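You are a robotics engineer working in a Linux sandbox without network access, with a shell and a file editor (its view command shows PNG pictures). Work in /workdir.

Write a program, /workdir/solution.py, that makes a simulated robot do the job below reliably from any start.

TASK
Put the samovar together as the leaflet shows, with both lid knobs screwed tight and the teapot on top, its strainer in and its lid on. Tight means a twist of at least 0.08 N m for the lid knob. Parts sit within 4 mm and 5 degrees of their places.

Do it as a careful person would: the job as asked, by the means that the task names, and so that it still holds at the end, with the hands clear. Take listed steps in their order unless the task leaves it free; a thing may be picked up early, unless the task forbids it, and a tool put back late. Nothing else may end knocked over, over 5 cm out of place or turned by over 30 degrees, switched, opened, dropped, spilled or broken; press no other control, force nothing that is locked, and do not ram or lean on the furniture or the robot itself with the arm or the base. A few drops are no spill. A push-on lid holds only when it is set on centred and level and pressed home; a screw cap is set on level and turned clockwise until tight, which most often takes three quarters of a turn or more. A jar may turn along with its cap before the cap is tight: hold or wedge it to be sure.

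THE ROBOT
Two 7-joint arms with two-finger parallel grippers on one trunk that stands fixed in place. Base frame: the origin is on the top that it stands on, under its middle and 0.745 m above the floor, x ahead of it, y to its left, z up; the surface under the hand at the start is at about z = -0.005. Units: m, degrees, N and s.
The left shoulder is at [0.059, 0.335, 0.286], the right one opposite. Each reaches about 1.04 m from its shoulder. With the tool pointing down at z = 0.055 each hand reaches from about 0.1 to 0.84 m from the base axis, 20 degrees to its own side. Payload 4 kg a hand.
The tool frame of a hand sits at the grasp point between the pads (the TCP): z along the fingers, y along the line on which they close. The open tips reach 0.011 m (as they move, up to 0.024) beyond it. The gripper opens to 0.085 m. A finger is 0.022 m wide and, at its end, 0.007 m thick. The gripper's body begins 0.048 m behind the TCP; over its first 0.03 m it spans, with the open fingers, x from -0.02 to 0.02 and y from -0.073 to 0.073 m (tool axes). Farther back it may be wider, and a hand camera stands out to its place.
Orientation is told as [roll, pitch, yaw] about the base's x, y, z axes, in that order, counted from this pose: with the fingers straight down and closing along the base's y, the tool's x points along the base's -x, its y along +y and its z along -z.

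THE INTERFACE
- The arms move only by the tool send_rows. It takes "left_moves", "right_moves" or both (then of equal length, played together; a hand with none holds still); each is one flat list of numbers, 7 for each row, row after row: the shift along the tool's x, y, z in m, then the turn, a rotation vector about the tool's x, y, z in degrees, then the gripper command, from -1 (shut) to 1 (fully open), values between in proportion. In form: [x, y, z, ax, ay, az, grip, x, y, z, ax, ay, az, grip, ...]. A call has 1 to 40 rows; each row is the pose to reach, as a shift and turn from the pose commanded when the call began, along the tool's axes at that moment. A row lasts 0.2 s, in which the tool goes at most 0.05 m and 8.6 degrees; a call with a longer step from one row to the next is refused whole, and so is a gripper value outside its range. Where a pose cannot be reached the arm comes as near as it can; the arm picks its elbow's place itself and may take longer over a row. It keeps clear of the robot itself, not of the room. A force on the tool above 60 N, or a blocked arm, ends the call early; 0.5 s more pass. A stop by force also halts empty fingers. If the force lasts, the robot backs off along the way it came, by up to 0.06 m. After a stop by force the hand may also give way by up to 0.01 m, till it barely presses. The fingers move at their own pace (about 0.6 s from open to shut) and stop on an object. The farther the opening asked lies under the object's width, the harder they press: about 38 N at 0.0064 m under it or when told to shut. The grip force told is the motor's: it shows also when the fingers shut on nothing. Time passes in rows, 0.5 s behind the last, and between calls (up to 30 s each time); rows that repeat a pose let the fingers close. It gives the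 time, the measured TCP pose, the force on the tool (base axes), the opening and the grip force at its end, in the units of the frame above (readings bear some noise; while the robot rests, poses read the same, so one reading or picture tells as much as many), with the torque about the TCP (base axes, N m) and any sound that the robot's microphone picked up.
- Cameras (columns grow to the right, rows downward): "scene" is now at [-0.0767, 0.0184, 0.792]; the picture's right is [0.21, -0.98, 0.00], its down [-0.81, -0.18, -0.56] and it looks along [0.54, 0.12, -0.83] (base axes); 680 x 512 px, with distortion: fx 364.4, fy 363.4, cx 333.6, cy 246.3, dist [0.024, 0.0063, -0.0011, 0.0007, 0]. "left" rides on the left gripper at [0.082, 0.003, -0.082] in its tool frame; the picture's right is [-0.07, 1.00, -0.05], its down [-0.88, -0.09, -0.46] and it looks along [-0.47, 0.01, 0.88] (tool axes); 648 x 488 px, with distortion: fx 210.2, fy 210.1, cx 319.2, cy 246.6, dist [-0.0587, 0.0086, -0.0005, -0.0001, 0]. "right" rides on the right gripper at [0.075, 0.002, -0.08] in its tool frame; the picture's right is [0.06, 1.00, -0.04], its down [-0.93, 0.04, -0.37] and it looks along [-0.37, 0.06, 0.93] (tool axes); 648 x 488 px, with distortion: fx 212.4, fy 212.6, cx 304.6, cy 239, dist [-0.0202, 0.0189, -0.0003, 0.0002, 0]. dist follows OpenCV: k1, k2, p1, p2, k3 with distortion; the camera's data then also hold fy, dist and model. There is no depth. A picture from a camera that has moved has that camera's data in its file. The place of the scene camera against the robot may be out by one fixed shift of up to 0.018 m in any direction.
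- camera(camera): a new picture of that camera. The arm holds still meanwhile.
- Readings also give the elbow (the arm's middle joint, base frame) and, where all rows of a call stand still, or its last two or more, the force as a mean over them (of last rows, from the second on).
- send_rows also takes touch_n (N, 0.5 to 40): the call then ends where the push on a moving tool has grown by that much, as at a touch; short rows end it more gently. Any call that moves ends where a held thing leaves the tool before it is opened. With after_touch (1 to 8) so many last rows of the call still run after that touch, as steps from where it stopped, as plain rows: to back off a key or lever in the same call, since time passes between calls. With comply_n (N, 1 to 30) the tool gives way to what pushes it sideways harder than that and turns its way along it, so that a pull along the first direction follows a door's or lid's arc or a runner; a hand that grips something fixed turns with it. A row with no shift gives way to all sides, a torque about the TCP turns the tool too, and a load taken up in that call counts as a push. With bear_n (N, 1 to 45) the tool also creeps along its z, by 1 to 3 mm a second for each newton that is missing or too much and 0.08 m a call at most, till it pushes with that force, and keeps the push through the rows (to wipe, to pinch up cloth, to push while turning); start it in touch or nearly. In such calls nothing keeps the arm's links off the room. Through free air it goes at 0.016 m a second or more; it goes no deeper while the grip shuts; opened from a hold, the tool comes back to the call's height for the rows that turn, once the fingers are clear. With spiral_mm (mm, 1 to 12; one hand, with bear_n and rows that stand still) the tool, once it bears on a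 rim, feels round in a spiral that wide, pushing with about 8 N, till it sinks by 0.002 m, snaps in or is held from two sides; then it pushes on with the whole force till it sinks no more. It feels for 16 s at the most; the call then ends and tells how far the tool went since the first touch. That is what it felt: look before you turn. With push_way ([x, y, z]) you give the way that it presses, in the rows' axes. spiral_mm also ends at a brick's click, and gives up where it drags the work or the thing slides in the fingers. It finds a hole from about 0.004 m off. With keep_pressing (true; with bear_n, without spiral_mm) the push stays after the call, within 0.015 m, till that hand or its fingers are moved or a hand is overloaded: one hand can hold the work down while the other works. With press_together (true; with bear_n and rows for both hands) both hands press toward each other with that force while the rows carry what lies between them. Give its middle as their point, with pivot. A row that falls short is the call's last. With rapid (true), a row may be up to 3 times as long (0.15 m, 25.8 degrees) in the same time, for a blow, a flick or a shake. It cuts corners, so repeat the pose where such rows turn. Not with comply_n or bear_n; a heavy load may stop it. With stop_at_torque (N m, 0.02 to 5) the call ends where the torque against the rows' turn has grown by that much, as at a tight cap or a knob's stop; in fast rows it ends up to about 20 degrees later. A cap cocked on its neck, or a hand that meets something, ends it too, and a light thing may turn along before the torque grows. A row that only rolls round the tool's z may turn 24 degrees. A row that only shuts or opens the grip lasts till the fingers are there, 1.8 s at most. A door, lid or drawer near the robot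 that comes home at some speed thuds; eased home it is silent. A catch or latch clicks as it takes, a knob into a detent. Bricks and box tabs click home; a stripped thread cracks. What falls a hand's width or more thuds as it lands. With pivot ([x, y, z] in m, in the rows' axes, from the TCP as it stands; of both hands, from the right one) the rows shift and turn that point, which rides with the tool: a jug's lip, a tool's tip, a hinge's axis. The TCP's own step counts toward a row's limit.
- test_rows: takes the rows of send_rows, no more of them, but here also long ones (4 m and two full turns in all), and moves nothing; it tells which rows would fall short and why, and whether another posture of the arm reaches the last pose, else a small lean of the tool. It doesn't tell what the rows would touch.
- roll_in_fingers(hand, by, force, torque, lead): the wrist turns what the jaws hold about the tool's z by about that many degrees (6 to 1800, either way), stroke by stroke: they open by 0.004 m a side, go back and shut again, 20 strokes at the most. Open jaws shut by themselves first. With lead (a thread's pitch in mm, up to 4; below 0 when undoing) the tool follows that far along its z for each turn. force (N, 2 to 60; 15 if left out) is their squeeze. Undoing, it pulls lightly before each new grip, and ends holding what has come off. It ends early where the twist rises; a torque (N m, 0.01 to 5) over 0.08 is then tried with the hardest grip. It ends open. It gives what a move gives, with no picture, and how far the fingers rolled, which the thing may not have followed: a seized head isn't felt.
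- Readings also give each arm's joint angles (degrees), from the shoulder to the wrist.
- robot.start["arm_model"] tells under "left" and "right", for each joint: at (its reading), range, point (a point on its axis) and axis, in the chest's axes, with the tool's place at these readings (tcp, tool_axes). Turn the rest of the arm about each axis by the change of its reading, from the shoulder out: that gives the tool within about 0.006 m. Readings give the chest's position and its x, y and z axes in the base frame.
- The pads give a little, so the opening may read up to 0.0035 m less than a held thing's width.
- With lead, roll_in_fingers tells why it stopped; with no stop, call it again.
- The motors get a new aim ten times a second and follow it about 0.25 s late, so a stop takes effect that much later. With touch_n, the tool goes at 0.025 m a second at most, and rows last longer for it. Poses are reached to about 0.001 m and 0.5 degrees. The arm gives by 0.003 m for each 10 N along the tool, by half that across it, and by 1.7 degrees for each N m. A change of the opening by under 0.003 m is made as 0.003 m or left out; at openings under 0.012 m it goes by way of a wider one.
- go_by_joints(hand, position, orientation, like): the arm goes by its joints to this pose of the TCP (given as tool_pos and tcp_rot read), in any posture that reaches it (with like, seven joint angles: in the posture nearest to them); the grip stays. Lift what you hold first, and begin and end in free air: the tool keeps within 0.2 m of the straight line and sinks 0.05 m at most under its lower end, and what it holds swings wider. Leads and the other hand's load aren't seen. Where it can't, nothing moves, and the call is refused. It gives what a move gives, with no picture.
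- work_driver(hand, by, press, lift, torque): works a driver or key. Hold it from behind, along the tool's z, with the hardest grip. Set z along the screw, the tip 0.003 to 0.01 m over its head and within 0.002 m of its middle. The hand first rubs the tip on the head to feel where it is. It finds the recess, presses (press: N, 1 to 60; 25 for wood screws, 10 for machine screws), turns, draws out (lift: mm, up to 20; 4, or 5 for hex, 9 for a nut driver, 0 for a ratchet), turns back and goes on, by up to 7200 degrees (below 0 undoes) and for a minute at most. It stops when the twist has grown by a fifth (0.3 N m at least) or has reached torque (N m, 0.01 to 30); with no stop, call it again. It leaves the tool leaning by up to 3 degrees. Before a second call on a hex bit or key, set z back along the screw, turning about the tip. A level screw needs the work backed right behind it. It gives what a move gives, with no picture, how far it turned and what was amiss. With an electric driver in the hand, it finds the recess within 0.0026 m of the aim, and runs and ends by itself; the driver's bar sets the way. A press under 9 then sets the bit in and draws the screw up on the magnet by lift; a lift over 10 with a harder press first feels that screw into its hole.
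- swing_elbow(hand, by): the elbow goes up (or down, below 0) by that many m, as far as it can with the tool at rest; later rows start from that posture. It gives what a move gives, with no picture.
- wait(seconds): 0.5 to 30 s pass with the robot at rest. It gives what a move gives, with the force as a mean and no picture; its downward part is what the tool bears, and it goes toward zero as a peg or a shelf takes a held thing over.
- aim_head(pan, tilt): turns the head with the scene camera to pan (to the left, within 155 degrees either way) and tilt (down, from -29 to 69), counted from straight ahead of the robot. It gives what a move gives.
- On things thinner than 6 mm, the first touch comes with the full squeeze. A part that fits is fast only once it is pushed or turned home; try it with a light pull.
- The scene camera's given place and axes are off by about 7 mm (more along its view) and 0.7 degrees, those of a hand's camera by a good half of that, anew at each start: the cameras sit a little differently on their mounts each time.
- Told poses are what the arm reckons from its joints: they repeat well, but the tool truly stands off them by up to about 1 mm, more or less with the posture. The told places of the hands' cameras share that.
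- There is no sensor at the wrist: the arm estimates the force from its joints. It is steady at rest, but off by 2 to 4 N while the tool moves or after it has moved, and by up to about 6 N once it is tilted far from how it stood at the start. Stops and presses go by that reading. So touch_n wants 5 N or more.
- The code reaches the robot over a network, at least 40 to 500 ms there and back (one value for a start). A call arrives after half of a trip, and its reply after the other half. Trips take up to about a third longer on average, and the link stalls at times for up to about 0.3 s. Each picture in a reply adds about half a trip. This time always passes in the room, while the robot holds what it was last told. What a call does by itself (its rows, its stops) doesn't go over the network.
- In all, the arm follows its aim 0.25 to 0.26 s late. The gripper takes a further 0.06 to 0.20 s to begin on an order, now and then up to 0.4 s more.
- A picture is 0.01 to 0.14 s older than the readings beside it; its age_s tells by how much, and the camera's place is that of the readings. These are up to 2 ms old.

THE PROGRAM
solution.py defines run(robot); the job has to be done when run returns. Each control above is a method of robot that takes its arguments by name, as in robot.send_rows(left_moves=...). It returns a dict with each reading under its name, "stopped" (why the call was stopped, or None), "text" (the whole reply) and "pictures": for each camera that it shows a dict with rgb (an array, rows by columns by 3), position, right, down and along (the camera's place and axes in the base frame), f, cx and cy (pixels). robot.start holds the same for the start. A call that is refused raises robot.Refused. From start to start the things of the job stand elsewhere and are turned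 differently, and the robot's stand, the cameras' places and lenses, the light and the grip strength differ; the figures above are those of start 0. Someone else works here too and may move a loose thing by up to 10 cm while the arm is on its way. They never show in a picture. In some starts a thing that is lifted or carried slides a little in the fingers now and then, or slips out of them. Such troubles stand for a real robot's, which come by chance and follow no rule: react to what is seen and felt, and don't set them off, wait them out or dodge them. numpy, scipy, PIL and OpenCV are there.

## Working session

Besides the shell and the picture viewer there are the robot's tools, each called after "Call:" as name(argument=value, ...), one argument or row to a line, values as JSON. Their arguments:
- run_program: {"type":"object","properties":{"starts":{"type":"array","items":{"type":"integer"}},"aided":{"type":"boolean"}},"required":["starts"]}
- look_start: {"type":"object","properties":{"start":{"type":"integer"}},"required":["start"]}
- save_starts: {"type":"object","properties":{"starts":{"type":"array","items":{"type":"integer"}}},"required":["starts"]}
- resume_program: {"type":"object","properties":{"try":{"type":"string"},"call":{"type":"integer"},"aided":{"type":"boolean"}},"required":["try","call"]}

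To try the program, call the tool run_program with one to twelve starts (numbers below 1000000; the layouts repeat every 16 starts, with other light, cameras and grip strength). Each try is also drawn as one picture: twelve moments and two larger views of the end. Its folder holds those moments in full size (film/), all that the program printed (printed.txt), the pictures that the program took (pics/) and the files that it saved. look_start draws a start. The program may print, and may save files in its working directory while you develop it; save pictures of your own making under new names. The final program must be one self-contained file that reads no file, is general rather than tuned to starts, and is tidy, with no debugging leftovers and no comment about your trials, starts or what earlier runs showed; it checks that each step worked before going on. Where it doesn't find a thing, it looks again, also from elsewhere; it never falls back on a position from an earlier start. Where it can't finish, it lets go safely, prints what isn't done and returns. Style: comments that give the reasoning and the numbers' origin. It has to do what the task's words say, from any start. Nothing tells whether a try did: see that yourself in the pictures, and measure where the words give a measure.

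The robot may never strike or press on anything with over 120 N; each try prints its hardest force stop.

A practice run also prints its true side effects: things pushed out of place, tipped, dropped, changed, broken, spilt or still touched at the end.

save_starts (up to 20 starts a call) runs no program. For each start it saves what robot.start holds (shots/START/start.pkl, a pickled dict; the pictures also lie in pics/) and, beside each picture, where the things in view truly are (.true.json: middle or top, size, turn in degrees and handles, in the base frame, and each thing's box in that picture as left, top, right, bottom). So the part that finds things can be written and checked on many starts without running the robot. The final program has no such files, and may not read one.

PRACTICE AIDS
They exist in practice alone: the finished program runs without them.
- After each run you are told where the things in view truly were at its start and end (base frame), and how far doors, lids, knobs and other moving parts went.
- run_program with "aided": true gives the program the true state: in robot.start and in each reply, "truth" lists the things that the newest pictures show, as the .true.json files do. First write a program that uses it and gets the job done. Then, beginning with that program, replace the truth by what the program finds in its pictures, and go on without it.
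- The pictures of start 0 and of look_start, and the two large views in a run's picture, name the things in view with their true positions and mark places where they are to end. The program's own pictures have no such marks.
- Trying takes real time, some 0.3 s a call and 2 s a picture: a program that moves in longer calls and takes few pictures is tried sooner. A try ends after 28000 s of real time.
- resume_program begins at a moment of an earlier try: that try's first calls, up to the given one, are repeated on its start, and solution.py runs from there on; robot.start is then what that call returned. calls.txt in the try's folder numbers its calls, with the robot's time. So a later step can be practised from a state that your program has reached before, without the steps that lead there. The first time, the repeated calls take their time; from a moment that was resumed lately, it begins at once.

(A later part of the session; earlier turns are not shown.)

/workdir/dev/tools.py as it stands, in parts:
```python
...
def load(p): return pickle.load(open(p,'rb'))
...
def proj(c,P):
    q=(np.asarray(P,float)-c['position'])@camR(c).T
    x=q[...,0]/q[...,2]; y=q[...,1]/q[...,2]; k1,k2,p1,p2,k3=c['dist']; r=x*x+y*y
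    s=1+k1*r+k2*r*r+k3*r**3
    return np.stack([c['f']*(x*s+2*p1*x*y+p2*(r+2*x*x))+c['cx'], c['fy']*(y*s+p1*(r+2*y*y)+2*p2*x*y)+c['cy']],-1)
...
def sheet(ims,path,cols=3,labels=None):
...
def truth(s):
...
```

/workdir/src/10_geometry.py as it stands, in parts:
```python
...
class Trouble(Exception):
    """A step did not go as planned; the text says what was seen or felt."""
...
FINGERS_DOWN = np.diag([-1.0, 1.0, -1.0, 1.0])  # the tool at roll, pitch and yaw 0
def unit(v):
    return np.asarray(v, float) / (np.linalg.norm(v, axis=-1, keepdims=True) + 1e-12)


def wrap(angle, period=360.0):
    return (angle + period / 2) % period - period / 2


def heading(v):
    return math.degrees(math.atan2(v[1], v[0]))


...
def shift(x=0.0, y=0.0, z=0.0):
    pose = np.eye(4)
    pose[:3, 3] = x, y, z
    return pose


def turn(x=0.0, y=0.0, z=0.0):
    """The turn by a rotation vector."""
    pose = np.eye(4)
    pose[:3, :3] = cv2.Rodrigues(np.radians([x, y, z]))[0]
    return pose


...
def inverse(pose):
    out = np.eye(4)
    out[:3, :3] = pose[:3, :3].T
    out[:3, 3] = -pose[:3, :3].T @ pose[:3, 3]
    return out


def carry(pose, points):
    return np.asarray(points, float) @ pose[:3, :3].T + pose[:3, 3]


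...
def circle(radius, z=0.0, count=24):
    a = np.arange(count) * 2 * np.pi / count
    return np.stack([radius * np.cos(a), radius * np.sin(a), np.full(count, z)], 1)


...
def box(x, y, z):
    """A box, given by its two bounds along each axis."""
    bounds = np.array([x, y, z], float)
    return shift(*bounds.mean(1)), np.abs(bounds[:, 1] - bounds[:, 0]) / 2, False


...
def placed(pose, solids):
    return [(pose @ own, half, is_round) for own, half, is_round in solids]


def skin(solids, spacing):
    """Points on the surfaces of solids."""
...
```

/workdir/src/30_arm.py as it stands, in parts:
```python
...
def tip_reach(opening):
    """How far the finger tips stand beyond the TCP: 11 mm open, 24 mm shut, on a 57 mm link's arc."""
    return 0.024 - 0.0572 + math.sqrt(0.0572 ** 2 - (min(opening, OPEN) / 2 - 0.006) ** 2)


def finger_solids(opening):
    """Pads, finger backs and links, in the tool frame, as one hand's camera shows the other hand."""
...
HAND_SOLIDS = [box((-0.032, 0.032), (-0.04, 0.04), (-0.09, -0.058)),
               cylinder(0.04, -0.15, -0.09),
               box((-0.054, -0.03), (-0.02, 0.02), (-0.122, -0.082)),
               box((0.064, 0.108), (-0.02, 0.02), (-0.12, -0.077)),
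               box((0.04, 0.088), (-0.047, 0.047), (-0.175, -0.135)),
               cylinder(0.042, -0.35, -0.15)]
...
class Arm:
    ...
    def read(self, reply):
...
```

View /workdir/tmp/a.png

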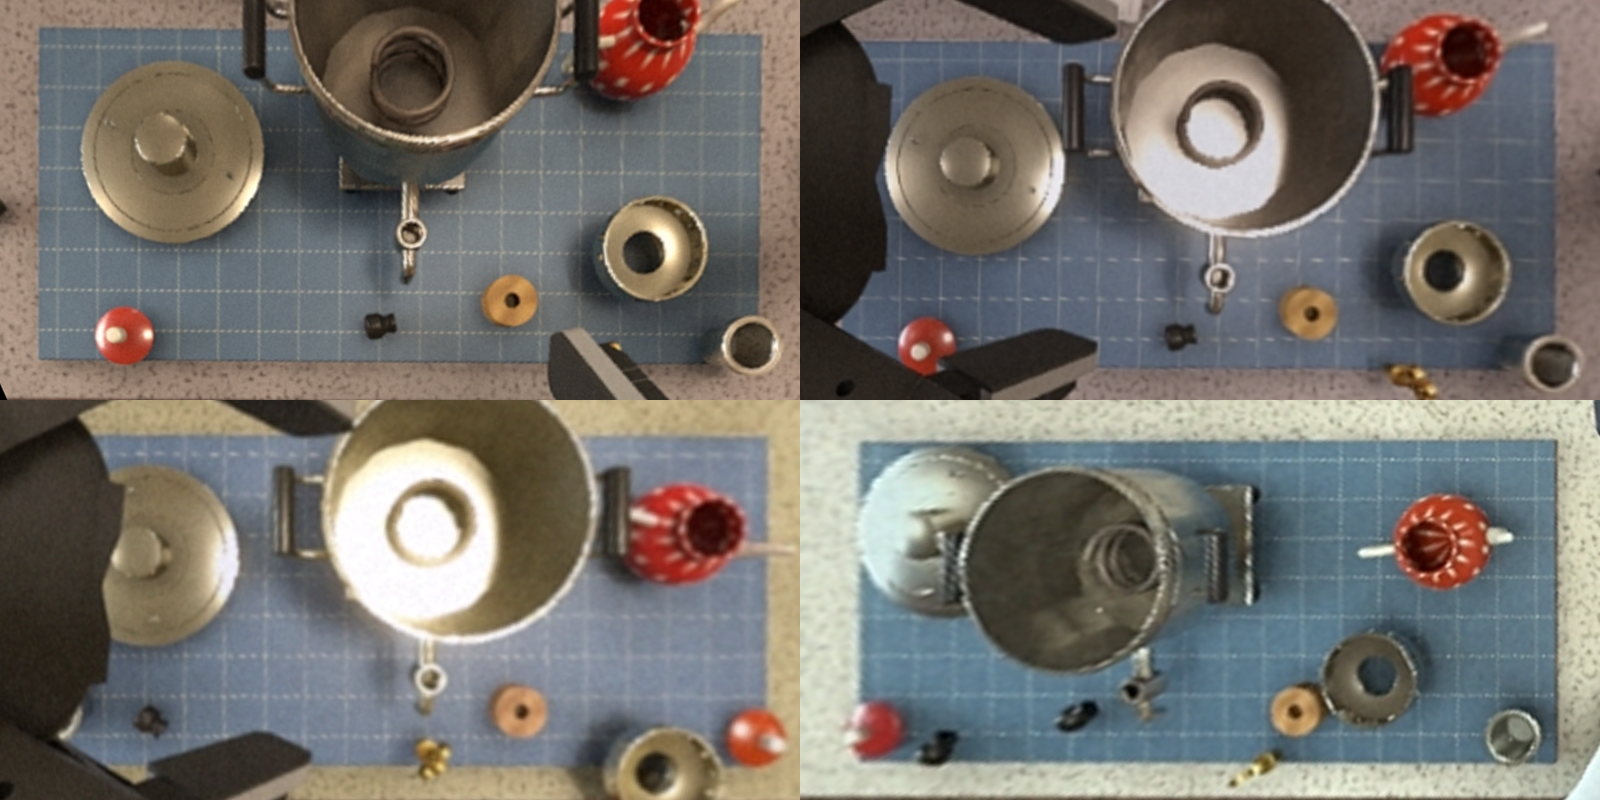

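```bash
cd /workdir && cat > src/40_views.py <<'EOF'


# --------------------------------------------------------------------------------------
# Pictures, and the gridded board as their yardstick
# --------------------------------------------------------------------------------------

BOARD_HALF = np.array([0.36, 0.165])
BOARD_THICK = 0.009
GRID = 0.04


def sample(image, pixels):
    """The image at pixel positions of any shape."""
    flat = np.asarray(pixels, np.float32).reshape(len(pixels), -1, 2)
    values = cv2.remap(image, flat, None, cv2.INTER_LINEAR, borderMode=cv2.BORDER_REPLICATE)
    return values.reshape(pixels.shape[:-1] + image.shape[2:])


def peaks(curves):
    """Where each row is highest, between its samples, counted from the row's middle; and how high."""
    rows = np.arange(len(curves))
    best = np.clip(curves.argmax(1), 1, curves.shape[1] - 2)
    before, top, after = (curves[rows, best + k] for k in (-1, 0, 1))
    part = np.clip((after - before) / 2 / np.maximum(2 * top - before - after, 1e-9), -1, 1)
    return best + part - (curves.shape[1] - 1) / 2, top


class View:
    """One picture, freed of distortion, and where it was taken from."""

    def __init__(self, camera, picture, mount, tool=None, opening=None):
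        self.camera, self.tool, self.opening = camera, tool, opening
        self.told = shift(*picture["position"])
        self.told[:3, :3] = np.transpose([picture["right"], picture["down"], picture["along"]])
        self.f = picture["f"]
        self.lens = np.array([[self.f, 0, picture["cx"]], [0, picture.get("fy", self.f), picture["cy"]], [0, 0, 1]])
        self.size = picture["rgb"].shape[1::-1]
        source = cv2.initUndistortRectifyMap(self.lens, np.array(picture.get("dist", [0.0] * 5)), None, self.lens,
                                             self.size, cv2.CV_32FC2)[0]
        self.rgb = cv2.remap(np.ascontiguousarray(picture["rgb"], np.uint8), source, None, cv2.INTER_CUBIC)
        self.frame = np.pad(((source >= 2) & (source <= np.subtract(self.size, 3))).all(2)[2:-2, 2:-2], 2)
        # In logarithms, differences depend neither on the exposure nor on the colour cast.
        # The 20 grey levels keep the grain of black things small.
        self.logs = np.log(self.rgb + np.float32(20))
        self.mount(mount)

    def mount(self, correction):
        """Sets how the camera truly sits, and masks its own hand."""
        self.pose = self.told @ correction
        self.eye = self.pose[:3, 3]
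        self.matrix = self.lens @ inverse(self.pose)[:3]
        self.free = self.frame.astype(np.uint8)
        if self.tool is not None:
            for solid in placed(self.tool, finger_solids(self.opening) + HAND_SOLIDS[:1]):
                outline = cv2.convexHull(self.project(skin([solid], 1.0)).round().astype(np.int32))
                cv2.fillConvexPoly(self.free, outline, 0)
        self.free = cv2.erode(self.free, np.ones((3, 3), np.uint8))

    def project(self, points):
        scaled = points @ self.matrix[:, :3].T + self.matrix[:, 3]
        return scaled[..., :2] / np.maximum(scaled[..., 2:], 1e-3)

    def rays(self, pixels):
        """The directions of pixels, in the camera's own axes."""
        return np.concatenate([pixels, np.ones_like(pixels[..., :1])], -1) @ np.linalg.inv(self.lens).T

    def shows(self, pixels):
        return sample(self.free, pixels) > 0

    def pixel_size(self, points):
        return (points - self.eye) @ self.pose[:3, 2] / self.f


def find_board(view):
    """The board's rough pose, as the rectangle of its size that is bluest against its surround; or None."""
    cell, best = 0.005, (0.15, None)  # the board is some 0.4 bluer than the table; things on it halve that
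    ticks = np.arange(-0.9, 0.9, cell)
    plane = np.stack([*np.meshgrid(ticks, ticks), np.zeros((len(ticks), len(ticks)))], -1)
    for yaw in range(0, 180, 2):
        frame = shift(0.45) @ turn(z=yaw)
        pixels = view.project(carry(frame, plane))
        seen = view.shows(pixels).astype(np.float32)
        blue = sample(view.logs[..., 2] - view.logs[..., 0], pixels)
        blue = np.clip(blue - np.median(blue[seen > 0]), 0, 0.6) * seen
        sums = []
        for margin in (0, 0.03):
            size = tuple(int(n) | 1 for n in 2 * (BOARD_HALF + margin) / cell)
            sums.append((cv2.boxFilter(blue, -1, size, normalize=False, borderType=cv2.BORDER_CONSTANT), np.prod(size)))
        (inner, inner_count), (whole, whole_count) = sums
        contrast = inner / inner_count - (whole - inner) / (whole_count - inner_count)
        if contrast.max() > best[0]:
            best = contrast.max(), frame @ shift(*plane.reshape(-1, 3)[contrast.argmax()])
    return best[1]


def board_marks(view, board, lines, reach, outline):
    """Finds pieces of the board's outline or grid, within `reach` of where they are expected.

    `lines` holds their places along the board's x and y. Gives each piece's ray, axis and due place.
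    """
    middles = [(axis, place, along) for axis in (0, 1) for place in lines[axis]
               for along in np.arange(-8, 9) * GRID if abs(along) < BOARD_HALF[1 - axis] - 0.02]
    axes, places, alongs = map(np.array, zip(*middles))
    across, lengthwise = np.eye(3)[axes], np.eye(3)[1 - axes]
    middles = places[:, None] * across + alongs[:, None] * lengthwise
    step = 0.0005
    offsets = np.arange(-round(reach / step), round(reach / step) + 1) * step
    # The thin lines come out dashed from afar, so each piece is averaged along its length.
    pixels = view.project(carry(board, middles[:, None, None] + offsets[:, None] * across[:, None, None]
                                + np.linspace(-0.018, 0.018, 19)[:, None, None] * lengthwise[:, None, None]))
    colours = sample(view.logs, pixels)
    blur = max(view.pixel_size(board[:3, 3]) * 0.7, 0.0007) / step
    seen = view.shows(pixels).all((1, 2)) & (view.pixel_size(carry(board, middles)) > 0)
    blue = colours[..., 2] - colours[..., 0]
    if outline:
        fall = ndimage.gaussian_filter1d(blue.mean(1), blur * 1.5, order=1) * -np.sign(places)[:, None] * blur
        found, strength = peaks(fall)
        good = seen & (strength > 0.035)
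    else:
        ridge = -ndimage.gaussian_filter1d(colours[..., :2].mean((1, 3)), blur, order=2, truncate=6) * blur ** 2
        found, strength = peaks(ridge)
        plain = colours[:, :, [0, -1]].std((1, 2)).max(1) < 0.07  # no thing lies beside the line
        good = seen & plain & (strength > 0.008)
        good &= blue.mean((1, 2)) > np.median(blue[good] if good.any() else 0) - 0.12
    spots = carry(board, middles + (found * step)[:, None] * across)
    return view.rays(view.project(spots))[good], axes[good], places[good]


def nudge(six):
    """A small change of pose, from a shift and a turn."""
    return shift(*six[:3]) @ turn(*six[3:])


def calibrate(views, board):
    """Finds the board's pose and how each camera truly sits, so that all views agree on the grid.

    The outline comes first: it cannot be mistaken for its neighbour, as a grid line can.
    """
    cameras = sorted({view.camera for view in views})
    # How far the mounts may be out, from the robot's description; the board and its grid are free.
    spreads = np.concatenate([[0.1, 0.1, 0.1, 10, 0.02, 0.02]]
                             + [[0.012] * 3 + [0.7] * 3 if c == "scene" else [0.004] * 3 + [0.4] * 3 for c in cameras])

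    def unpack(x):
        x = x * spreads
        return (board @ shift(*x[:3]) @ turn(z=x[3]), shift(*x[4:6]),
                {camera: nudge(six) for camera, six in zip(cameras, x[6:].reshape(-1, 6))})

    def misses(x, marks):
        pose, grid, mounts = unpack(x)
        out = [x]
        for view, outline, (rays, axes, places) in marks:
            eye = inverse(pose if outline else pose @ grid) @ view.told @ mounts[view.camera]
            ways = rays @ eye[:3, :3].T
            hits = eye[:3, 3] - ways * (eye[2, 3] / ways[:, 2:])
            out.append((hits[np.arange(len(axes)), axes] - places) / (0.004 if outline else 0.0007))
        return np.concatenate(out)

    edges = [(-half, half) for half in BOARD_HALF]
    lines = [[place for place in (np.arange(-9, 9) + 0.5) * GRID if abs(place) < half - 0.01] for half in BOARD_HALF]
    x, rims, rulings = np.zeros(len(spreads)), [], []
    for outline, reach in ((True, 0.04), (True, 0.015), (False, 0.014), (False, 0.006)):
        pose, grid, _ = unpack(x)
        if outline:
            rims = [(view, True, board_marks(view, pose, edges, reach, True)) for view in views]
        else:
            rulings = [(view, False, board_marks(view, pose @ grid, lines, reach, False)) for view in views]
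        x = least_squares(misses, x, args=(rims + rulings,), loss="soft_l1" if reach > 0.01 else "cauchy",
                          max_nfev=25).x
        pose, grid, mounts = unpack(x)
        for view in views:
            view.mount(mounts[view.camera])
    left = np.abs(misses(x, rulings)[len(x):])
    calibrate.debug = rulings, grid, left, x * spreads
    if len(left) < 150 or np.median(left) > 1.5:
        raise Trouble("the pictures do not agree on the board's grid")
    return pose, mounts
EOF
cat > dev/lab.py <<'EOF'
"""Offline bench: loads the sources as one module."""
import glob,sys,pickle,time,types,os
sys.path.insert(0,'/workdir/dev')
for _f in sorted(glob.glob('/workdir/src/*.py')): exec(compile(open(_f).read(),_f,'exec'))
from tools import sheet,truth,load
np.set_printoptions(precision=4,suppress=True,linewidth=170)
def tool_of(r,n):
    p=shift(*r[n+'_tool_pos']); p[:3,:3]=Rotation.from_euler('xyz',r[n+'_tcp_rot'],degrees=True).as_matrix(); return p@FINGERS_DOWN
def view_of(f,mounts=None):
    c=load(f); n=c.get('cam')
    if n is None:
        n=min(('left','right'),key=lambda h:np.linalg.norm(np.array(c['read'][h+'_tool_pos'])-c['position']))
    m=(mounts or {}).get(n,np.eye(4))
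    v=View(n,c,m) if n=='scene' else View(n,c,m,tool_of(c['read'],n),c['read'][n+'_gripper_width'])
    v.truth=c.get('truth'); v.file=f; v.read=c.get('read'); return v
def survey_of(n,mounts=None): return [view_of(f,mounts) for f in sorted(glob.glob(f'/workdir/data/s{n}/v*.pkl'))]
def true_pose(t):
    p=shift(*t['centre'])@turn(z=t['yaw'])@turn(y=-t['tilt'])@shift(z=-t['size'][2]/2)
    if t['name']=='samovar body': p=p@shift(y=0.0355)
    return p
EOF
cat > tmp/c1.py <<'EOF'
exec(open('/workdir/dev/lab.py').read())
for n in range(16):
    V=survey_of(n); t=truth(n)['blue board'][0]; T=true_pose(t)@shift(z=0.009)
    t0=time.time(); b=find_board(V[0]); t1=time.time()
    B,M=calibrate(V,b); t2=time.time()
    r,grid,left,x=calibrate.debug
    print(n,'rough',((b-T)[:3,3]*1000).round(0),round(wrap(heading(b[:,0])-t['yaw'],180)),'fine',((B-T)[:3,3]*1000).round(1),round(wrap(heading(B[:,0])-t['yaw'],180),1),'grid',(grid[:2,3]*1000).round(1),len(left),'med mm',(np.median(left)*.7).round(2),[len(m[2][1]) for m in r],round(t1-t0,1),round(t2-t1,1))
    print('     ',(x[6:].reshape(-1,6)*[1e3,1e3,1e3,1,1,1]).round(1).tolist())
    pickle.dump((B,M,grid),open(f'/workdir/data/cal{n}.pkl','wb'))
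EOF
python3 tmp/c1.py
```

```text
0 rough [ -8. -16.  -3.] 0 fine [-0.7  0.3 -0. ] -0.1 grid [0.  4.8] 737 med mm 0.28 [58, 49, 89, 75, 67, 59, 45, 71, 68, 59, 97] 0.6 0.9
      [[0.7, 2.8, 0.5, 0.4, 0.1, -0.3], [-1.0, -0.1, 0.6, -0.2, -0.1, 0.1], [-29.7, -9.1, 11.3, -0.0, 1.1, -0.5]]
1 rough [-7. -7. -4.] 0 fine [ 0.9 -0.3  0.1] 0.4 grid [0.7 4.6] 988 med mm 0.24 [98, 70, 120, 90, 89, 62, 78, 100, 88, 82, 111] 0.5 0.7
      [[0.2, 3.2, 0.1, -0.6, 0.0, 0.1], [-1.5, -4.4, -4.6, 0.5, 0.1, -0.4], [-7.5, -10.3, 14.6, -0.3, -0.4, 0.3]]
2 rough [7. 6. 1.] -1 fine [26.5 20.4  0.7] -0.4 grid [ 1.1 -1. ] 713 med mm 0.47 [72, 49, 102, 72, 58, 64, 42, 58, 49, 64, 83] 0.5 0.9
      [[-5.4, 0.2, -3.2, -0.3, -0.2, 0.1], [-4.4, 10.1, -1.0, 0.8, 0.2, -0.3], [-4.8, 36.4, 25.1, 2.7, 0.1, -2.3]]Traceback (most recent call last):
  File "/workdir/tmp/c1.py", line 5, in <module>
    B,M=calibrate(V,b); t2=time.time()
        ~~~~~~~~~^^^^^
  File "/workdir/src/40_views.py", line 176, in calibrate
    raise Trouble("the pictures do not agree on the board's grid")
Trouble: the pictures do not agree on the board's grid
```

```bash
cd /workdir && python3 - <<'EOF'
s=open('src/40_views.py').read()
s=s.replace('''    blue = colours[..., 2] - colours[..., 0]
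    if outline:
        fall = ndimage.gaussian_filter1d(blue.mean(1), blur * 1.5, order=1) * -np.sign(places)[:, None] * blur
        found, strength = peaks(fall)
        good = seen & (strength > 0.035)
''','''    blue = (colours - view.board_colour(board)) @ [-1, 0, 1]
    if outline:
        steps = ndimage.gaussian_filter1d(np.clip(blue, -0.3, -0.1).mean(1), 0.004 / step, order=1) * 0.01 / step
        found, strength = peaks(steps * -np.sign(places)[:, None])
        good = seen & (strength > 0.12)
''')
s=s.replace('''        good = seen & plain & (strength > 0.008)
        good &= blue.mean((1, 2)) > np.median(blue[good] if good.any() else 0) - 0.12
''','''        good = seen & plain & (strength > 0.008) & (blue.mean((1, 2)) > -0.12)
''')
s=s.replace('''    def pixel_size(self''','''    def board_colour(self, board):
        """The logarithms of the board's colour here: the middle of the bluer half of what is seen on it."""
        pixels = self.project(carry(board, skin([box(*np.outer(BOARD_HALF, (-1, 1)), (0, 0))], 0.008)))
        colours = sample(self.logs, pixels)[self.shows(pixels)]
        blue = colours @ [-1, 0, 1]
        return np.median(colours[blue >= np.median(blue)], 0) if len(colours) > 20 else np.log([100, 125, 150])

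    def pixel_size(self''')
open('src/40_views.py','w').write(s)
EOF
python3 tmp/c1.py
```

```text
0 rough [ -8. -16.  -3.] 0 fine [-0.3  0.1  0. ] -0.1 grid [0.4 4.9] 767 med mm 0.27 [87, 50, 89, 75, 67, 59, 45, 71, 68, 59, 97] 0.6 0.8
      [[0.7, 2.7, 0.5, 0.4, 0.1, -0.3], [-1.0, -0.1, 0.7, -0.2, -0.1, 0.1], [-21.6, -6.0, 8.0, 0.3, 0.6, -0.1]]
1 rough [-7. -7. -4.] 0 fine [ 1.  -0.7  0.1] 0.4 grid [1.  4.4] 975 med mm 0.24 [98, 69, 118, 89, 89, 61, 78, 95, 85, 82, 111] 0.5 0.8
      [[0.2, 3.2, 0.2, -0.6, 0.0, 0.1], [-1.5, -4.4, -4.5, 0.5, 0.1, -0.4], [-7.4, -10.3, 14.5, -0.3, -0.4, 0.3]]
2 rough [7. 6. 1.] -1 fine [-0.3 -0.2  0.7] -0.5 grid [0.5 5.2] 827 med mm 0.42 [87, 53, 102, 79, 66, 66, 62, 73, 59, 66, 114] 0.6 0.9
      [[-5.3, 0.1, -3.2, -0.3, -0.2, 0.1], [-0.8, 9.7, -3.3, 0.7, -0.3, -0.1], [-3.0, 1.2, 0.5, -0.2, 0.5, 0.1]]
3 rough [14.  2. -0.] 1 fine [ 1.3 -0.8 -0.2] 0.1 grid [0.6 4.8] 735 med mm 0.28 [91, 47, 84, 81, 63, 45, 50, 68, 68, 54, 84] 0.6 0.8
      [[-0.2, 1.9, -7.0, 0.0, 0.1, 0.5], [-1.2, -0.2, -4.6, -0.1, 0.4, -0.1], [0.2, -2.4, 5.2, -0.8, 0.0, 0.2]]
4 rough [ 20. -17.  -0.] 0 fine [ 1.4  0.3 -0.3] -0.3 grid [0.1 4.8] 712 med mm 0.23 [82, 41, 86, 63, 66, 56, 45, 67, 65, 51, 90] 0.5 0.8
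      [[5.4, 1.6, -2.4, -0.6, -0.3, -0.1], [2.2, 3.9, 0.6, 0.1, -0.3, -0.0], [-9.4, -2.1, 1.9, -0.8, -0.5, 0.8]]
5 rough [-2. -5. -3.] 1 fine [-0.8  0.1 -0.4] 0.3 grid [-0.4  4.9] 765 med mm 0.38 [94, 54, 93, 78, 72, 55, 51, 79, 53, 51, 85] 0.5 0.9
      [[-5.6, 1.2, 2.7, -0.2, -0.2, -0.3], [1.3, 0.2, -4.8, -0.0, 0.4, 0.4], [-5.0, -3.8, 10.1, -0.2, 0.1, -0.3]]
6 rough [ 7. -3. -0.] -1 fine [ 0.7 -1.3  0.3] 0.0 grid [0.9 4.9] 910 med mm 0.24 [102, 75, 110, 89, 78, 59, 74, 70, 91, 69, 93] 0.5 0.8
      [[-2.1, 1.2, 2.3, 0.4, -0.3, -0.3], [1.9, 8.0, -4.4, 0.0, -0.1, 0.4], [-2.9, 1.1, -4.4, -0.4, -0.0, -0.1]]
7 rough [ 4.  4. -5.] 1 fine [1.4 0.1 0. ] 0.1 grid [0.5 4.6] 745 med mm 0.21 [89, 55, 81, 81, 58, 55, 45, 80, 64, 53, 84] 0.5 0.8
      [[-2.8, 1.1, 5.3, 0.3, -0.1, -0.0], [0.3, 2.8, -3.4, -0.0, -0.3, 0.3], [-5.3, 6.1, -19.0, 0.6, 0.4, -0.2]]
8 rough [ 1. -1.  1.] 1 fine [-0.3 -0.3  0.1] -0.3 grid [0.  4.5] 844 med mm 0.22 [98, 59, 99, 92, 72, 56, 54, 93, 70, 62, 89] 0.5 0.7
      [[-0.7, 0.0, -0.8, -0.4, 0.0, 0.3], [-0.7, 3.0, -1.2, -0.5, 0.2, 0.0], [-2.5, -6.2, -3.0, -0.3, -0.1, 0.6]]
9 rough [ 7. -3. -2.] 0 fine [ 0.6 -1.7  0.1] 0.3 grid [1.  4.7] 884 med mm 0.31 [96, 77, 98, 80, 68, 56, 72, 88, 75, 79, 95] 0.5 0.8
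      [[-5.9, 3.1, 10.6, -0.0, 0.3, -0.2], [-4.7, -1.9, -2.7, -0.2, -0.4, -0.1], [-2.2, 6.5, 1.9, 0.1, 0.0, 0.2]]
10 rough [  9. -12.   1.] 0 fine [-0.4  0.5 -0.9] -0.3 grid [-0.1  4.8] 871 med mm 0.3 [101, 54, 101, 95, 76, 77, 54, 78, 79, 63, 93] 0.5 0.8
      [[-1.3, 3.5, 0.1, -0.2, -0.0, -0.1], [0.2, 4.0, 2.0, -0.0, 0.7, -0.1], [-9.8, -2.1, -7.0, -0.5, -0.2, -0.3]]
11 rough [ 2.  4. -6.] 0 fine [-0.7  0.5 -0.6] -0.1 grid [0.2 4.9] 693 med mm 0.27 [96, 60, 99, 52, 64, 74, 81, 72, 95] 0.5 0.6
      [[0.1, 3.7, 3.5, 0.2, -0.1, -0.2], [-1.1, 6.3, 1.9, 0.1, 0.2, -0.1], [7.3, -9.1, 0.7, -0.5, -0.3, -0.4]]
12 rough [ 3.  6. -8.] -1 fine [ 0.5 -1.   0.2] -0.5 grid [0.5 4.8] 805 med mm 0.24 [98, 55, 96, 63, 77, 53, 62, 77, 73, 58, 93] 0.5 0.8
      [[-3.8, -0.4, 1.2, -0.4, 0.3, 0.0], [-2.4, 0.6, -3.0, 0.1, -0.4, 0.3], [-2.6, 3.3, -12.2, 0.3, 0.3, -0.4]]
13 rough [-12.  13.  -6.] -1 fine [-0.1  0.5 -0.3] -0.2 grid [-0.2  4.7] 665 med mm 0.27 [92, 53, 94, 58, 65, 79, 72, 54, 98] 0.5 0.7
      [[-2.7, 3.6, 6.4, 0.2, -0.1, 0.1], [0.9, 0.9, -5.3, -0.0, -0.7, -0.3], [10.8, -7.3, 10.8, 0.3, 0.4, -0.1]]
14 rough [ 1.  0. -2.] -1 fine [0.1 0.1 0.9] 0.0 grid [0.  4.5] 754 med mm 0.38 [83, 51, 90, 70, 70, 51, 63, 66, 56, 60, 94] 0.5 0.8
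      [[-2.0, -1.9, -0.0, 0.3, -0.1, 0.3], [-1.1, 5.2, -4.6, 0.4, 0.4, 0.0], [-5.6, -9.1, 17.6, -0.5, 0.3, -0.8]]
15 rough [-16.   5.  -6.] 0 fine [-0.1 -0.2 -0.5] -0.4 grid [0.1 4.7] 877 med mm 0.35 [96, 57, 98, 96, 78, 73, 54, 87, 73, 59, 106] 0.5 0.9
      [[2.3, -3.8, -3.0, -0.1, -0.4, 0.0], [-1.5, 2.4, -3.5, -0.0, -0.0, -0.4], [-13.7, -4.9, 9.8, 0.7, 1.0, -0.4]]
```

```bash
cd /workdir && cat > tmp/c2.py <<'EOF'
exec(open('/workdir/dev/lab.py').read())
def axes_of(n,v):
    st=load(f'/workdir/shots/{n}/start.pkl'); m=st['arm_model'][v.camera]; q=v.read[v.camera+'_joint angles']
    T=shift(*st['chest position']); out=[]
    for k in range(7):
        p=carry(T,m['point'][k]); a=T[:3,:3]@m['axis'][k]; out.append((p,a))
        T=shift(*p)@turn(*a*(q[k]-m['at'][k]))@shift(*-p)@T
    return out
for n in (1,2,5,14,15,9):
    B,M,grid=load(f'/workdir/data/cal{n}.pkl'); V=survey_of(n,M)[1:]
    lines=[[p for p in (np.arange(-9,9)+0.5)*GRID if abs(p)<h-0.01] for h in BOARD_HALF]
    R=[board_marks(v,B@grid,lines,0.006,False) for v in V]; AX=[axes_of(n,v) for v in V]
    def res(x,mode):
        P=B@grid@shift(*x[:3]*1e-3)@turn(z=x[3]); out=[x*0.01]
        for i,(v,(rays,ax,pl)) in enumerate(zip(V,R)):
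            c=int(v.camera=='right'); y=x[4+6*c:10+6*c]; pose=v.pose@nudge(y*[1e-3,1e-3,1e-3,1,1,1]); e=x[16:]
            if mode=='lens':
                y=e[4*c:4*c+4]; rays=rays.copy(); r2=(rays[:,:2]**2).sum(1,keepdims=True); rays[:,:2]=rays[:,:2]*(1+y[0]*.01+y[3]*.01*r2)+y[1:3]/v.f
            if mode=='shift': pose=shift(*e[3*c:3*c+3]*1e-3)@pose
            if mode=='base': pose=nudge(e[6*c:6*c+6]*[1e-3,1e-3,1e-3,1,1,1])@pose
            if mode=='joint':
                for (p,a),d in zip(AX[i],e[7*c:7*c+7]): pose=shift(*p)@turn(*a*d)@shift(*-p)@pose
            if mode=='view': pose=pose@nudge(e[6*i:6*i+6]*[1e-3,1e-3,1e-3,1,1,1])
            eye=inverse(P)@pose; w=rays@eye[:3,:3].T; h=eye[:3,3]-w*(eye[2,3]/w[:,2:]); out.append((h[np.arange(len(ax)),ax]-pl)/0.0005)
        if mode=='joint': out[0]=np.r_[x[:16]*.01,x[16:]/0.05]
        return np.concatenate(out)
    for mode,k in (('none',0),('lens',8),('shift',6),('joint',14),('view',6*len(V))):
        s=least_squares(res,np.zeros(16+k),args=(mode,),loss='cauchy',max_nfev=30)
        print(n,mode,(np.median(np.abs(s.fun[16+k:]))*0.5).round(3),s.x[16:].round(2) if mode!='view' else '', '| mount',s.x[[2,4,5,6,10,11,12]].round(1) if mode in('joint','shift','lens') else '')
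EOF
python3 tmp/c2.py
```

```text
1 none 0.246 [] | mount 
1 lens 0.22 [0.44 1.49 0.61 0.65 0.04 0.6  1.12 0.02] | mount [ 0.1 -0.8 -1.4  2.7 -1.  -1.8  0.2]
1 shift 0.24 [ 0.21  0.01 -0.13  0.06 -0.04  0.14] | mount [-0.   0.1 -0.1 -0.  -0.1 -0.3  0.2]
1 joint 0.217 [-0.02 -0.03 -0.02 -0.01  0.    0.06  0.    0.03 -0.07 -0.01  0.06 -0.03 -0.    0.  ] | mount [ 0.6  0.1 -0.2 -0.2  0.2 -0.  -0.3]
1 view 0.185  | mount 
2 none 0.413 [] | mount 
2 lens 0.38 [0.62 1.4  1.23 0.32 0.82 1.37 3.9  1.22] | mount [-0.  -1.3 -2.   3.2  0.4 -6.4  6.1]
2 shift 0.279 [ 0.87  0.1  -0.65 -1.7   0.18  1.16] | mount [-0.4  0.2 -0.2 -0.2  1.8 -7.6  0.4]
2 joint 0.219 [ 0.04  0.01 -0.02 -0.01  0.02 -0.04  0.    0.1  -0.    0.24  0.01 -0.28  0.12 -0.  ] | mount [-0.2  0.1  0.2  0.2  2.  -6.4 -0.7]
2 view 0.193  | mount 
5 none 0.355 [] | mount 
5 lens 0.331 [ 0.38 -0.09  0.42  0.35  1.18  0.98  0.93  0.69] | mount [ 0.4  0.6 -1.8  2.2  0.8 -1.9  6. ]
5 shift 0.286 [ 0.1   0.76 -0.15  0.01 -0.61  0.01] | mount [ 0.3  0.2  0.2  0.1 -0.6 -0.3 -0.6]
5 joint 0.212 [-0.03  0.02  0.    0.07  0.01 -0.02  0.    0.01  0.02 -0.16  0.04  0.16  0.02  0.  ] | mount [ 0.5  0.   0.5 -0.4  0.3 -0.9 -1.1]
5 view 0.183  | mount 
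14 none 0.4 [] | mount 
14 lens 0.35 [ 0.85  0.97  2.52 -0.29  0.43  0.83  1.5   0.25] | mount [ 0.1 -1.1 -2.5  3.9 -1.4 -1.9  2.8]
14 shift 0.276 [ 0.54 -0.22 -0.02 -0.83  0.05  0.5 ] | mount [-0.2  1.2  0.1  0.4 -0.1 -1.8  0.4]
14 joint 0.227 [-0.05 -0.1  -0.04  0.06 -0.02 -0.1   0.   -0.01 -0.02  0.04  0.04 -0.06  0.04  0.  ] | mount [-0.4  1.   1.   1.2 -0.2 -1.1  0.3]
14 view 0.209  | mount 
15 none 0.368 [] | mount 
15 lens 0.312 [ 0.95  0.33 -0.04  0.22  1.16  0.18  2.05  0.2 ] | mount [ 0.6 -0.4 -0.1  4.   0.5 -3.2  5.3]
15 shift 0.338 [-0.    0.1  -0.28  0.58  0.23  0.24] | mount [-0.2 -0.3 -0.3 -0.1 -0.4  0.4  0.5]
15 joint 0.268 [ 0.02 -0.   -0.02  0.04 -0.03 -0.01 -0.    0.02 -0.05 -0.15  0.25  0.14 -0.16  0.  ] | mount [ 0.  -0.6  0.2 -0.1  1.2 -0.3 -0.6]
15 view 0.224  | mount 
9 none 0.31 [] | mount 
9 lens 0.275 [-0.91 -1.06  0.17  0.49 -0.52  0.65  0.05  0.09] | mount [-0.2  1.  -1.6 -2.7 -1.4 -0.  -1.8]
9 shift 0.278 [ 0.16  0.41  0.04  0.09 -0.42 -0.05] | mount [-0.1  0.2 -0.1  0.5  0.   0.   0. ]
9 joint 0.221 [ 0.04  0.13 -0.01 -0.14  0.09  0.22  0.    0.08  0.01  0.03 -0.03 -0.03 -0.02 -0.  ] | mount [-0.1  1.1 -1.   0.1 -0.4 -0.   0.1]
9 view 0.192  | mount 
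```

```bash
cd /workdir && cat > tmp/c3.py <<'EOF'
exec(open('/workdir/dev/lab.py').read())
ims=[];lab=[]
for n,cam in ((1,'left'),(12,'left'),(2,'right'),(11,'right'),(8,'left'),(5,'right')):
    B,M,grid=load(f'/workdir/data/cal{n}.pkl'); V=[v for v in survey_of(n,M) if v.camera==cam]
    im=np.mean([v.rgb for v in V],0); v=V[0]
    for side in (-1,1):
        pts=v.project(carry(v.tool,skin([box((-0.011,0.011),(side*0.0426,side*0.0501),(0.011-0.0375,0.011))],1)))
        c=pts.mean(0); k=5*336/v.f; A=np.array([[k,0,250-k*c[0]],[0,k,330-k*c[1]]])*[[1],[1]]; k*=0.8; A=np.array([[k,0,200-k*c[0]],[0,k,280-k*c[1]]])
        w=cv2.warpAffine((255*(im/255)**0.6).astype(np.uint8)[:,:,::-1],A,(400,420),flags=cv2.INTER_CUBIC)
        for p in pts: cv2.circle(w,tuple((A@[*p,1]).astype(int).tolist()),2,(0,255,0),-1)
        ims.append(w); lab.append(f'{n} {cam}')
sheet(ims,'/workdir/tmp/a.png',cols=4,labels=lab)
EOF
python3 tmp/c3.py
```

```text
(no output)
```

View /workdir/tmp/a.png

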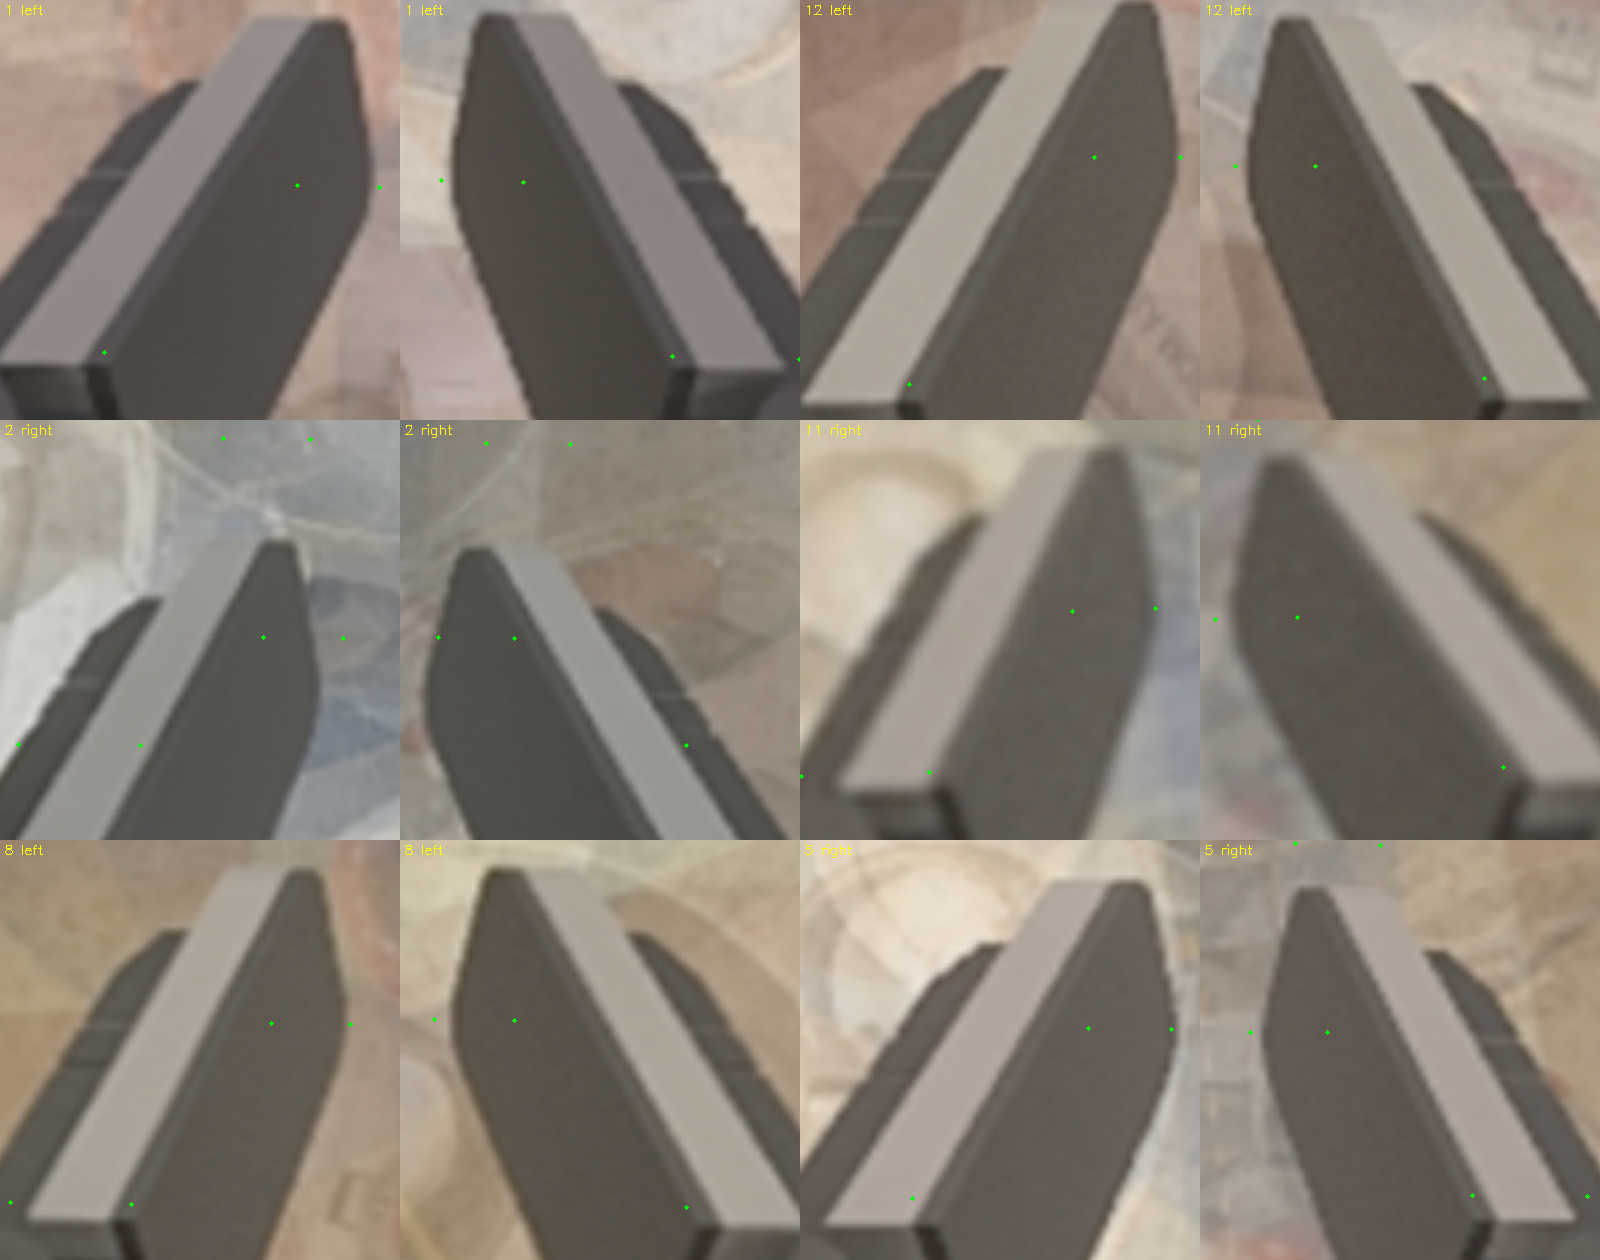

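```bash
cd /workdir && python3 - <<'EOF'
s=open('src/40_views.py').read()
s=s.replace('''def nudge(six):''','''def find_pads(views):
    """Where the TCP lies in a hand camera's axes, from the open pads in the mean of its pictures."""
    view = views[0]
    y, tip = view.opening / 2, tip_reach(view.opening)
    # Edges of a pad's dark face and of its light flank: two ends, and the way from dark to light.
    edges = np.array([[(-0.011, y, tip - 0.030), (-0.011, y, tip - 0.007), (-1, 0, 0)],
                      [(-0.006, y, tip), (0.006, y, tip), (0, 0, 1)],
                      [(0.011, y + 0.0013, tip - 0.035), (0.011, y + 0.0013, tip - 0.007), (0, 1, 0)],
                      [(0.011, y + 0.0075, tip - 0.035), (0.011, y + 0.0075, tip - 0.016), (0, -1, 0)],
                      [(0.011, y + 0.0025, tip - 0.0375), (0.011, y + 0.0065, tip - 0.0375), (0, 0, 1)]])
    edges = np.vstack([edges, edges * [1, -1, 1]])
    points = np.linspace(edges[:, 0], edges[:, 1], 8, axis=1)
    ends = view.project(carry(view.tool, np.stack([edges[:, 0], edges[:, 1], edges[:, 0] + 1e-4 * edges[:, 2]])))
    normals = unit(ends[1] - ends[0])[:, ::-1] * [1, -1]
    normals *= np.sign(((ends[2] - ends[0]) * normals).sum(1, keepdims=True))
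    grey = np.mean([other.logs.mean(2) for other in views], 0)
    offset = np.zeros(3)
    for step, count in ((0.001, 15), (0.00015, 10)):
        blur = max(1.0, step / view.pixel_size(view.tool[:3, 3]))
        slopes = np.dstack([ndimage.gaussian_filter(grey, blur, order=order) for order in ((0, 1), (1, 0))]) * blur
        tries = offset + step * np.array(list(itertools.product(range(-count, count + 1), repeat=3)))
        pixels = view.project(carry(view.tool, tries[:, None, None] + points))
        scores = np.tanh((sample(slopes, pixels) * normals[:, None]).sum(-1) / 0.2).mean((1, 2))
        offset = tries[scores.argmax()]
    find_pads.debug = offset, scores.max()
    return carry(inverse(view.pose) @ view.tool, offset)


def nudge(six):''')
open('src/40_views.py','w').write(s)
EOF
cat > tmp/c4.py <<'EOF'
exec(open('/workdir/dev/lab.py').read())
O=[];P=[]
for n in range(16):
    B,M,grid=load(f'/workdir/data/cal{n}.pkl'); VV=survey_of(n,M); V0=survey_of(n)
    for cam in('left','right'):
        t0=time.time(); a=find_pads([v for v in VV if v.camera==cam]); o,s=find_pads.debug; O.append(o)
        b=find_pads([v for v in V0 if v.camera==cam]); P.append(find_pads.debug[0])
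        print(n,cam,(o*1000).round(1),s.round(2),(P[-1]*1000).round(1),((a-b)*1000).round(1),round(time.time()-t0,1))
print(np.median(O,0)*1000,np.std(O,0)*1000,np.mean(P,0)*1000,np.std(P,0)*1000)
EOF
python3 tmp/c4.py
```

```text
0 left [-0.7  0.2  0. ] 0.81 [ 1.4 -0.8  0.6] [ 0.1  0.1 -0.2] 0.7
0 right [-0.6  0.3  0.4] 0.76 [-0.3  1.4  0. ] [ 0.  -0.1 -0.1] 0.6
1 left [-0.8  0.   0. ] 0.67 [ 3.  -0.3  1.7] [-0.  -0.1  0.2] 0.6
1 right [-1.2  1.2  0.2] 0.79 [-7.7  2.2  1.6] [ 0.1  0.2 -0. ] 0.6
2 left [-0.7  0.4 -1.3] 0.77 [-2.   6.2  2. ] [-0.  -0.1  0. ] 0.6
2 right [-7.2 -1.8 -2.7] 0.7 [-1.3 -0.6  4.4] [ 0.1  0.3 -0.2] 0.6
3 left [-0.8  0.3 -0.2] 0.76 [-2.2  0.7  7. ] [-0.3 -0.  -0.1] 0.6
3 right [-1.4  0.6  0. ] 0.72 [-3.4  0.7  4.1] [0.  0.1 0.1] 0.6
4 left [0.4 1.6 0.3] 0.71 [ 2.  -3.2  3.6] [-0.1 -0.2  0.2] 0.6
4 right [-0.2  0.8  0.3] 0.76 [ 3.8 -0.7  1.3] [-0.   0.1 -0.1] 0.6
5 left [-0.3  1.  -0.4] 0.82 [ 2.6  6.7 -1.4] [ 0.1 -0.2 -0. ] 0.6
5 right [-2.7  0.8  0.4] 0.72 [-5.  -0.8  4.7] [-0. -0.  0.] 0.6
6 left [-0.8  0.6 -0.2] 0.77 [ 0.8  3.2 -1.7] [ 0.   0.1 -0.2] 0.6
6 right [-0.3  1.2 -0.3] 0.77 [ 5.3 -0.4  6.7] [-0.3 -0.  -0.1] 0.6
7 left [-0.6  0.3 -0.2] 0.74 [ 2.   3.2 -5.2] [-0.   0.2 -0. ] 0.6
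7 right [-1.7  1.  -0.2] 0.81 [-0.8  1.2  4.3] [-0.2  0.  -0. ] 0.6
8 left [-0.6  0.4 -0.7] 0.76 [-0.4  1.3  0.4] [-0.  -0.1  0.1] 0.6
8 right [-1.2  1.7 -0.4] 0.79 [1.3 1.7 2.7] [ 0.1 -0.2 -0. ] 0.6
9 left [-1.3 -1.2 -0.6] 0.72 [ 6.   4.2 -8.7] [ 0.  -0.1 -0.1] 0.7
9 right [-1.8  0.8  0.7] 0.75 [-4.2  6.4  2.7] [-0.1 -0.1  0.1] 0.6
10 left [-0.4  0.7 -0.6] 0.76 [3.2 1.6 0.8] [ 0.1 -0.1 -0. ] 0.6
10 right [-1.6  0.2  0.3] 0.75 [ 3.  -1.2  0.6] [ 0.  0. -0.] 0.6
11 left [-1.   1.4 -0.7] 0.74 [ 3.6  1.2 -2.2] [ 0.  -0.  -0.2] 0.6
11 right [-1.7  0.8  0.4] 0.77 [4.6 1.7 1.6] [0.  0.  0.1] 0.6
12 left [-2.   0.3  0.3] 0.67 [-1.3  3.6 -0.7] [ 0.  -0.1  0.1] 0.7
12 right [-2.   1.2 -0.3] 0.78 [-2.8  4.4  2.6] [-0.   0.1  0. ] 0.6
13 left [-0.8 -0.7 -0.6] 0.7 [ 4.6  2.3 -5.6] [0.  0.1 0. ] 0.6
13 right [-1.3  0.8 -0.6] 0.77 [-2.8  0.8  4.6] [ 0.1  0.  -0.1] 0.6
14 left [ 0.2 -1.  -1.4] 0.8 [-1.8  1.4 -2.8] [-0.1  0.1  0. ] 0.6
14 right [-1.8  0.8 -0.3] 0.74 [0.4 1.4 5.6] [-0.   0.1  0. ] 0.6
15 left [ 0.2  1.6 -0.4] 0.81 [-4.4 -0.3  0.7] [-0. -0. -0.] 0.6
15 right [-1.6  0.  -0.3] 0.78 [-1.   1.3  3.8] [ 0.1 -0.1  0. ] 0.6
[-0.925  0.625 -0.225] [1.2843 0.7893 0.6429] [0.1953 1.5734 1.2328] [3.286  2.24   3.4868]
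```

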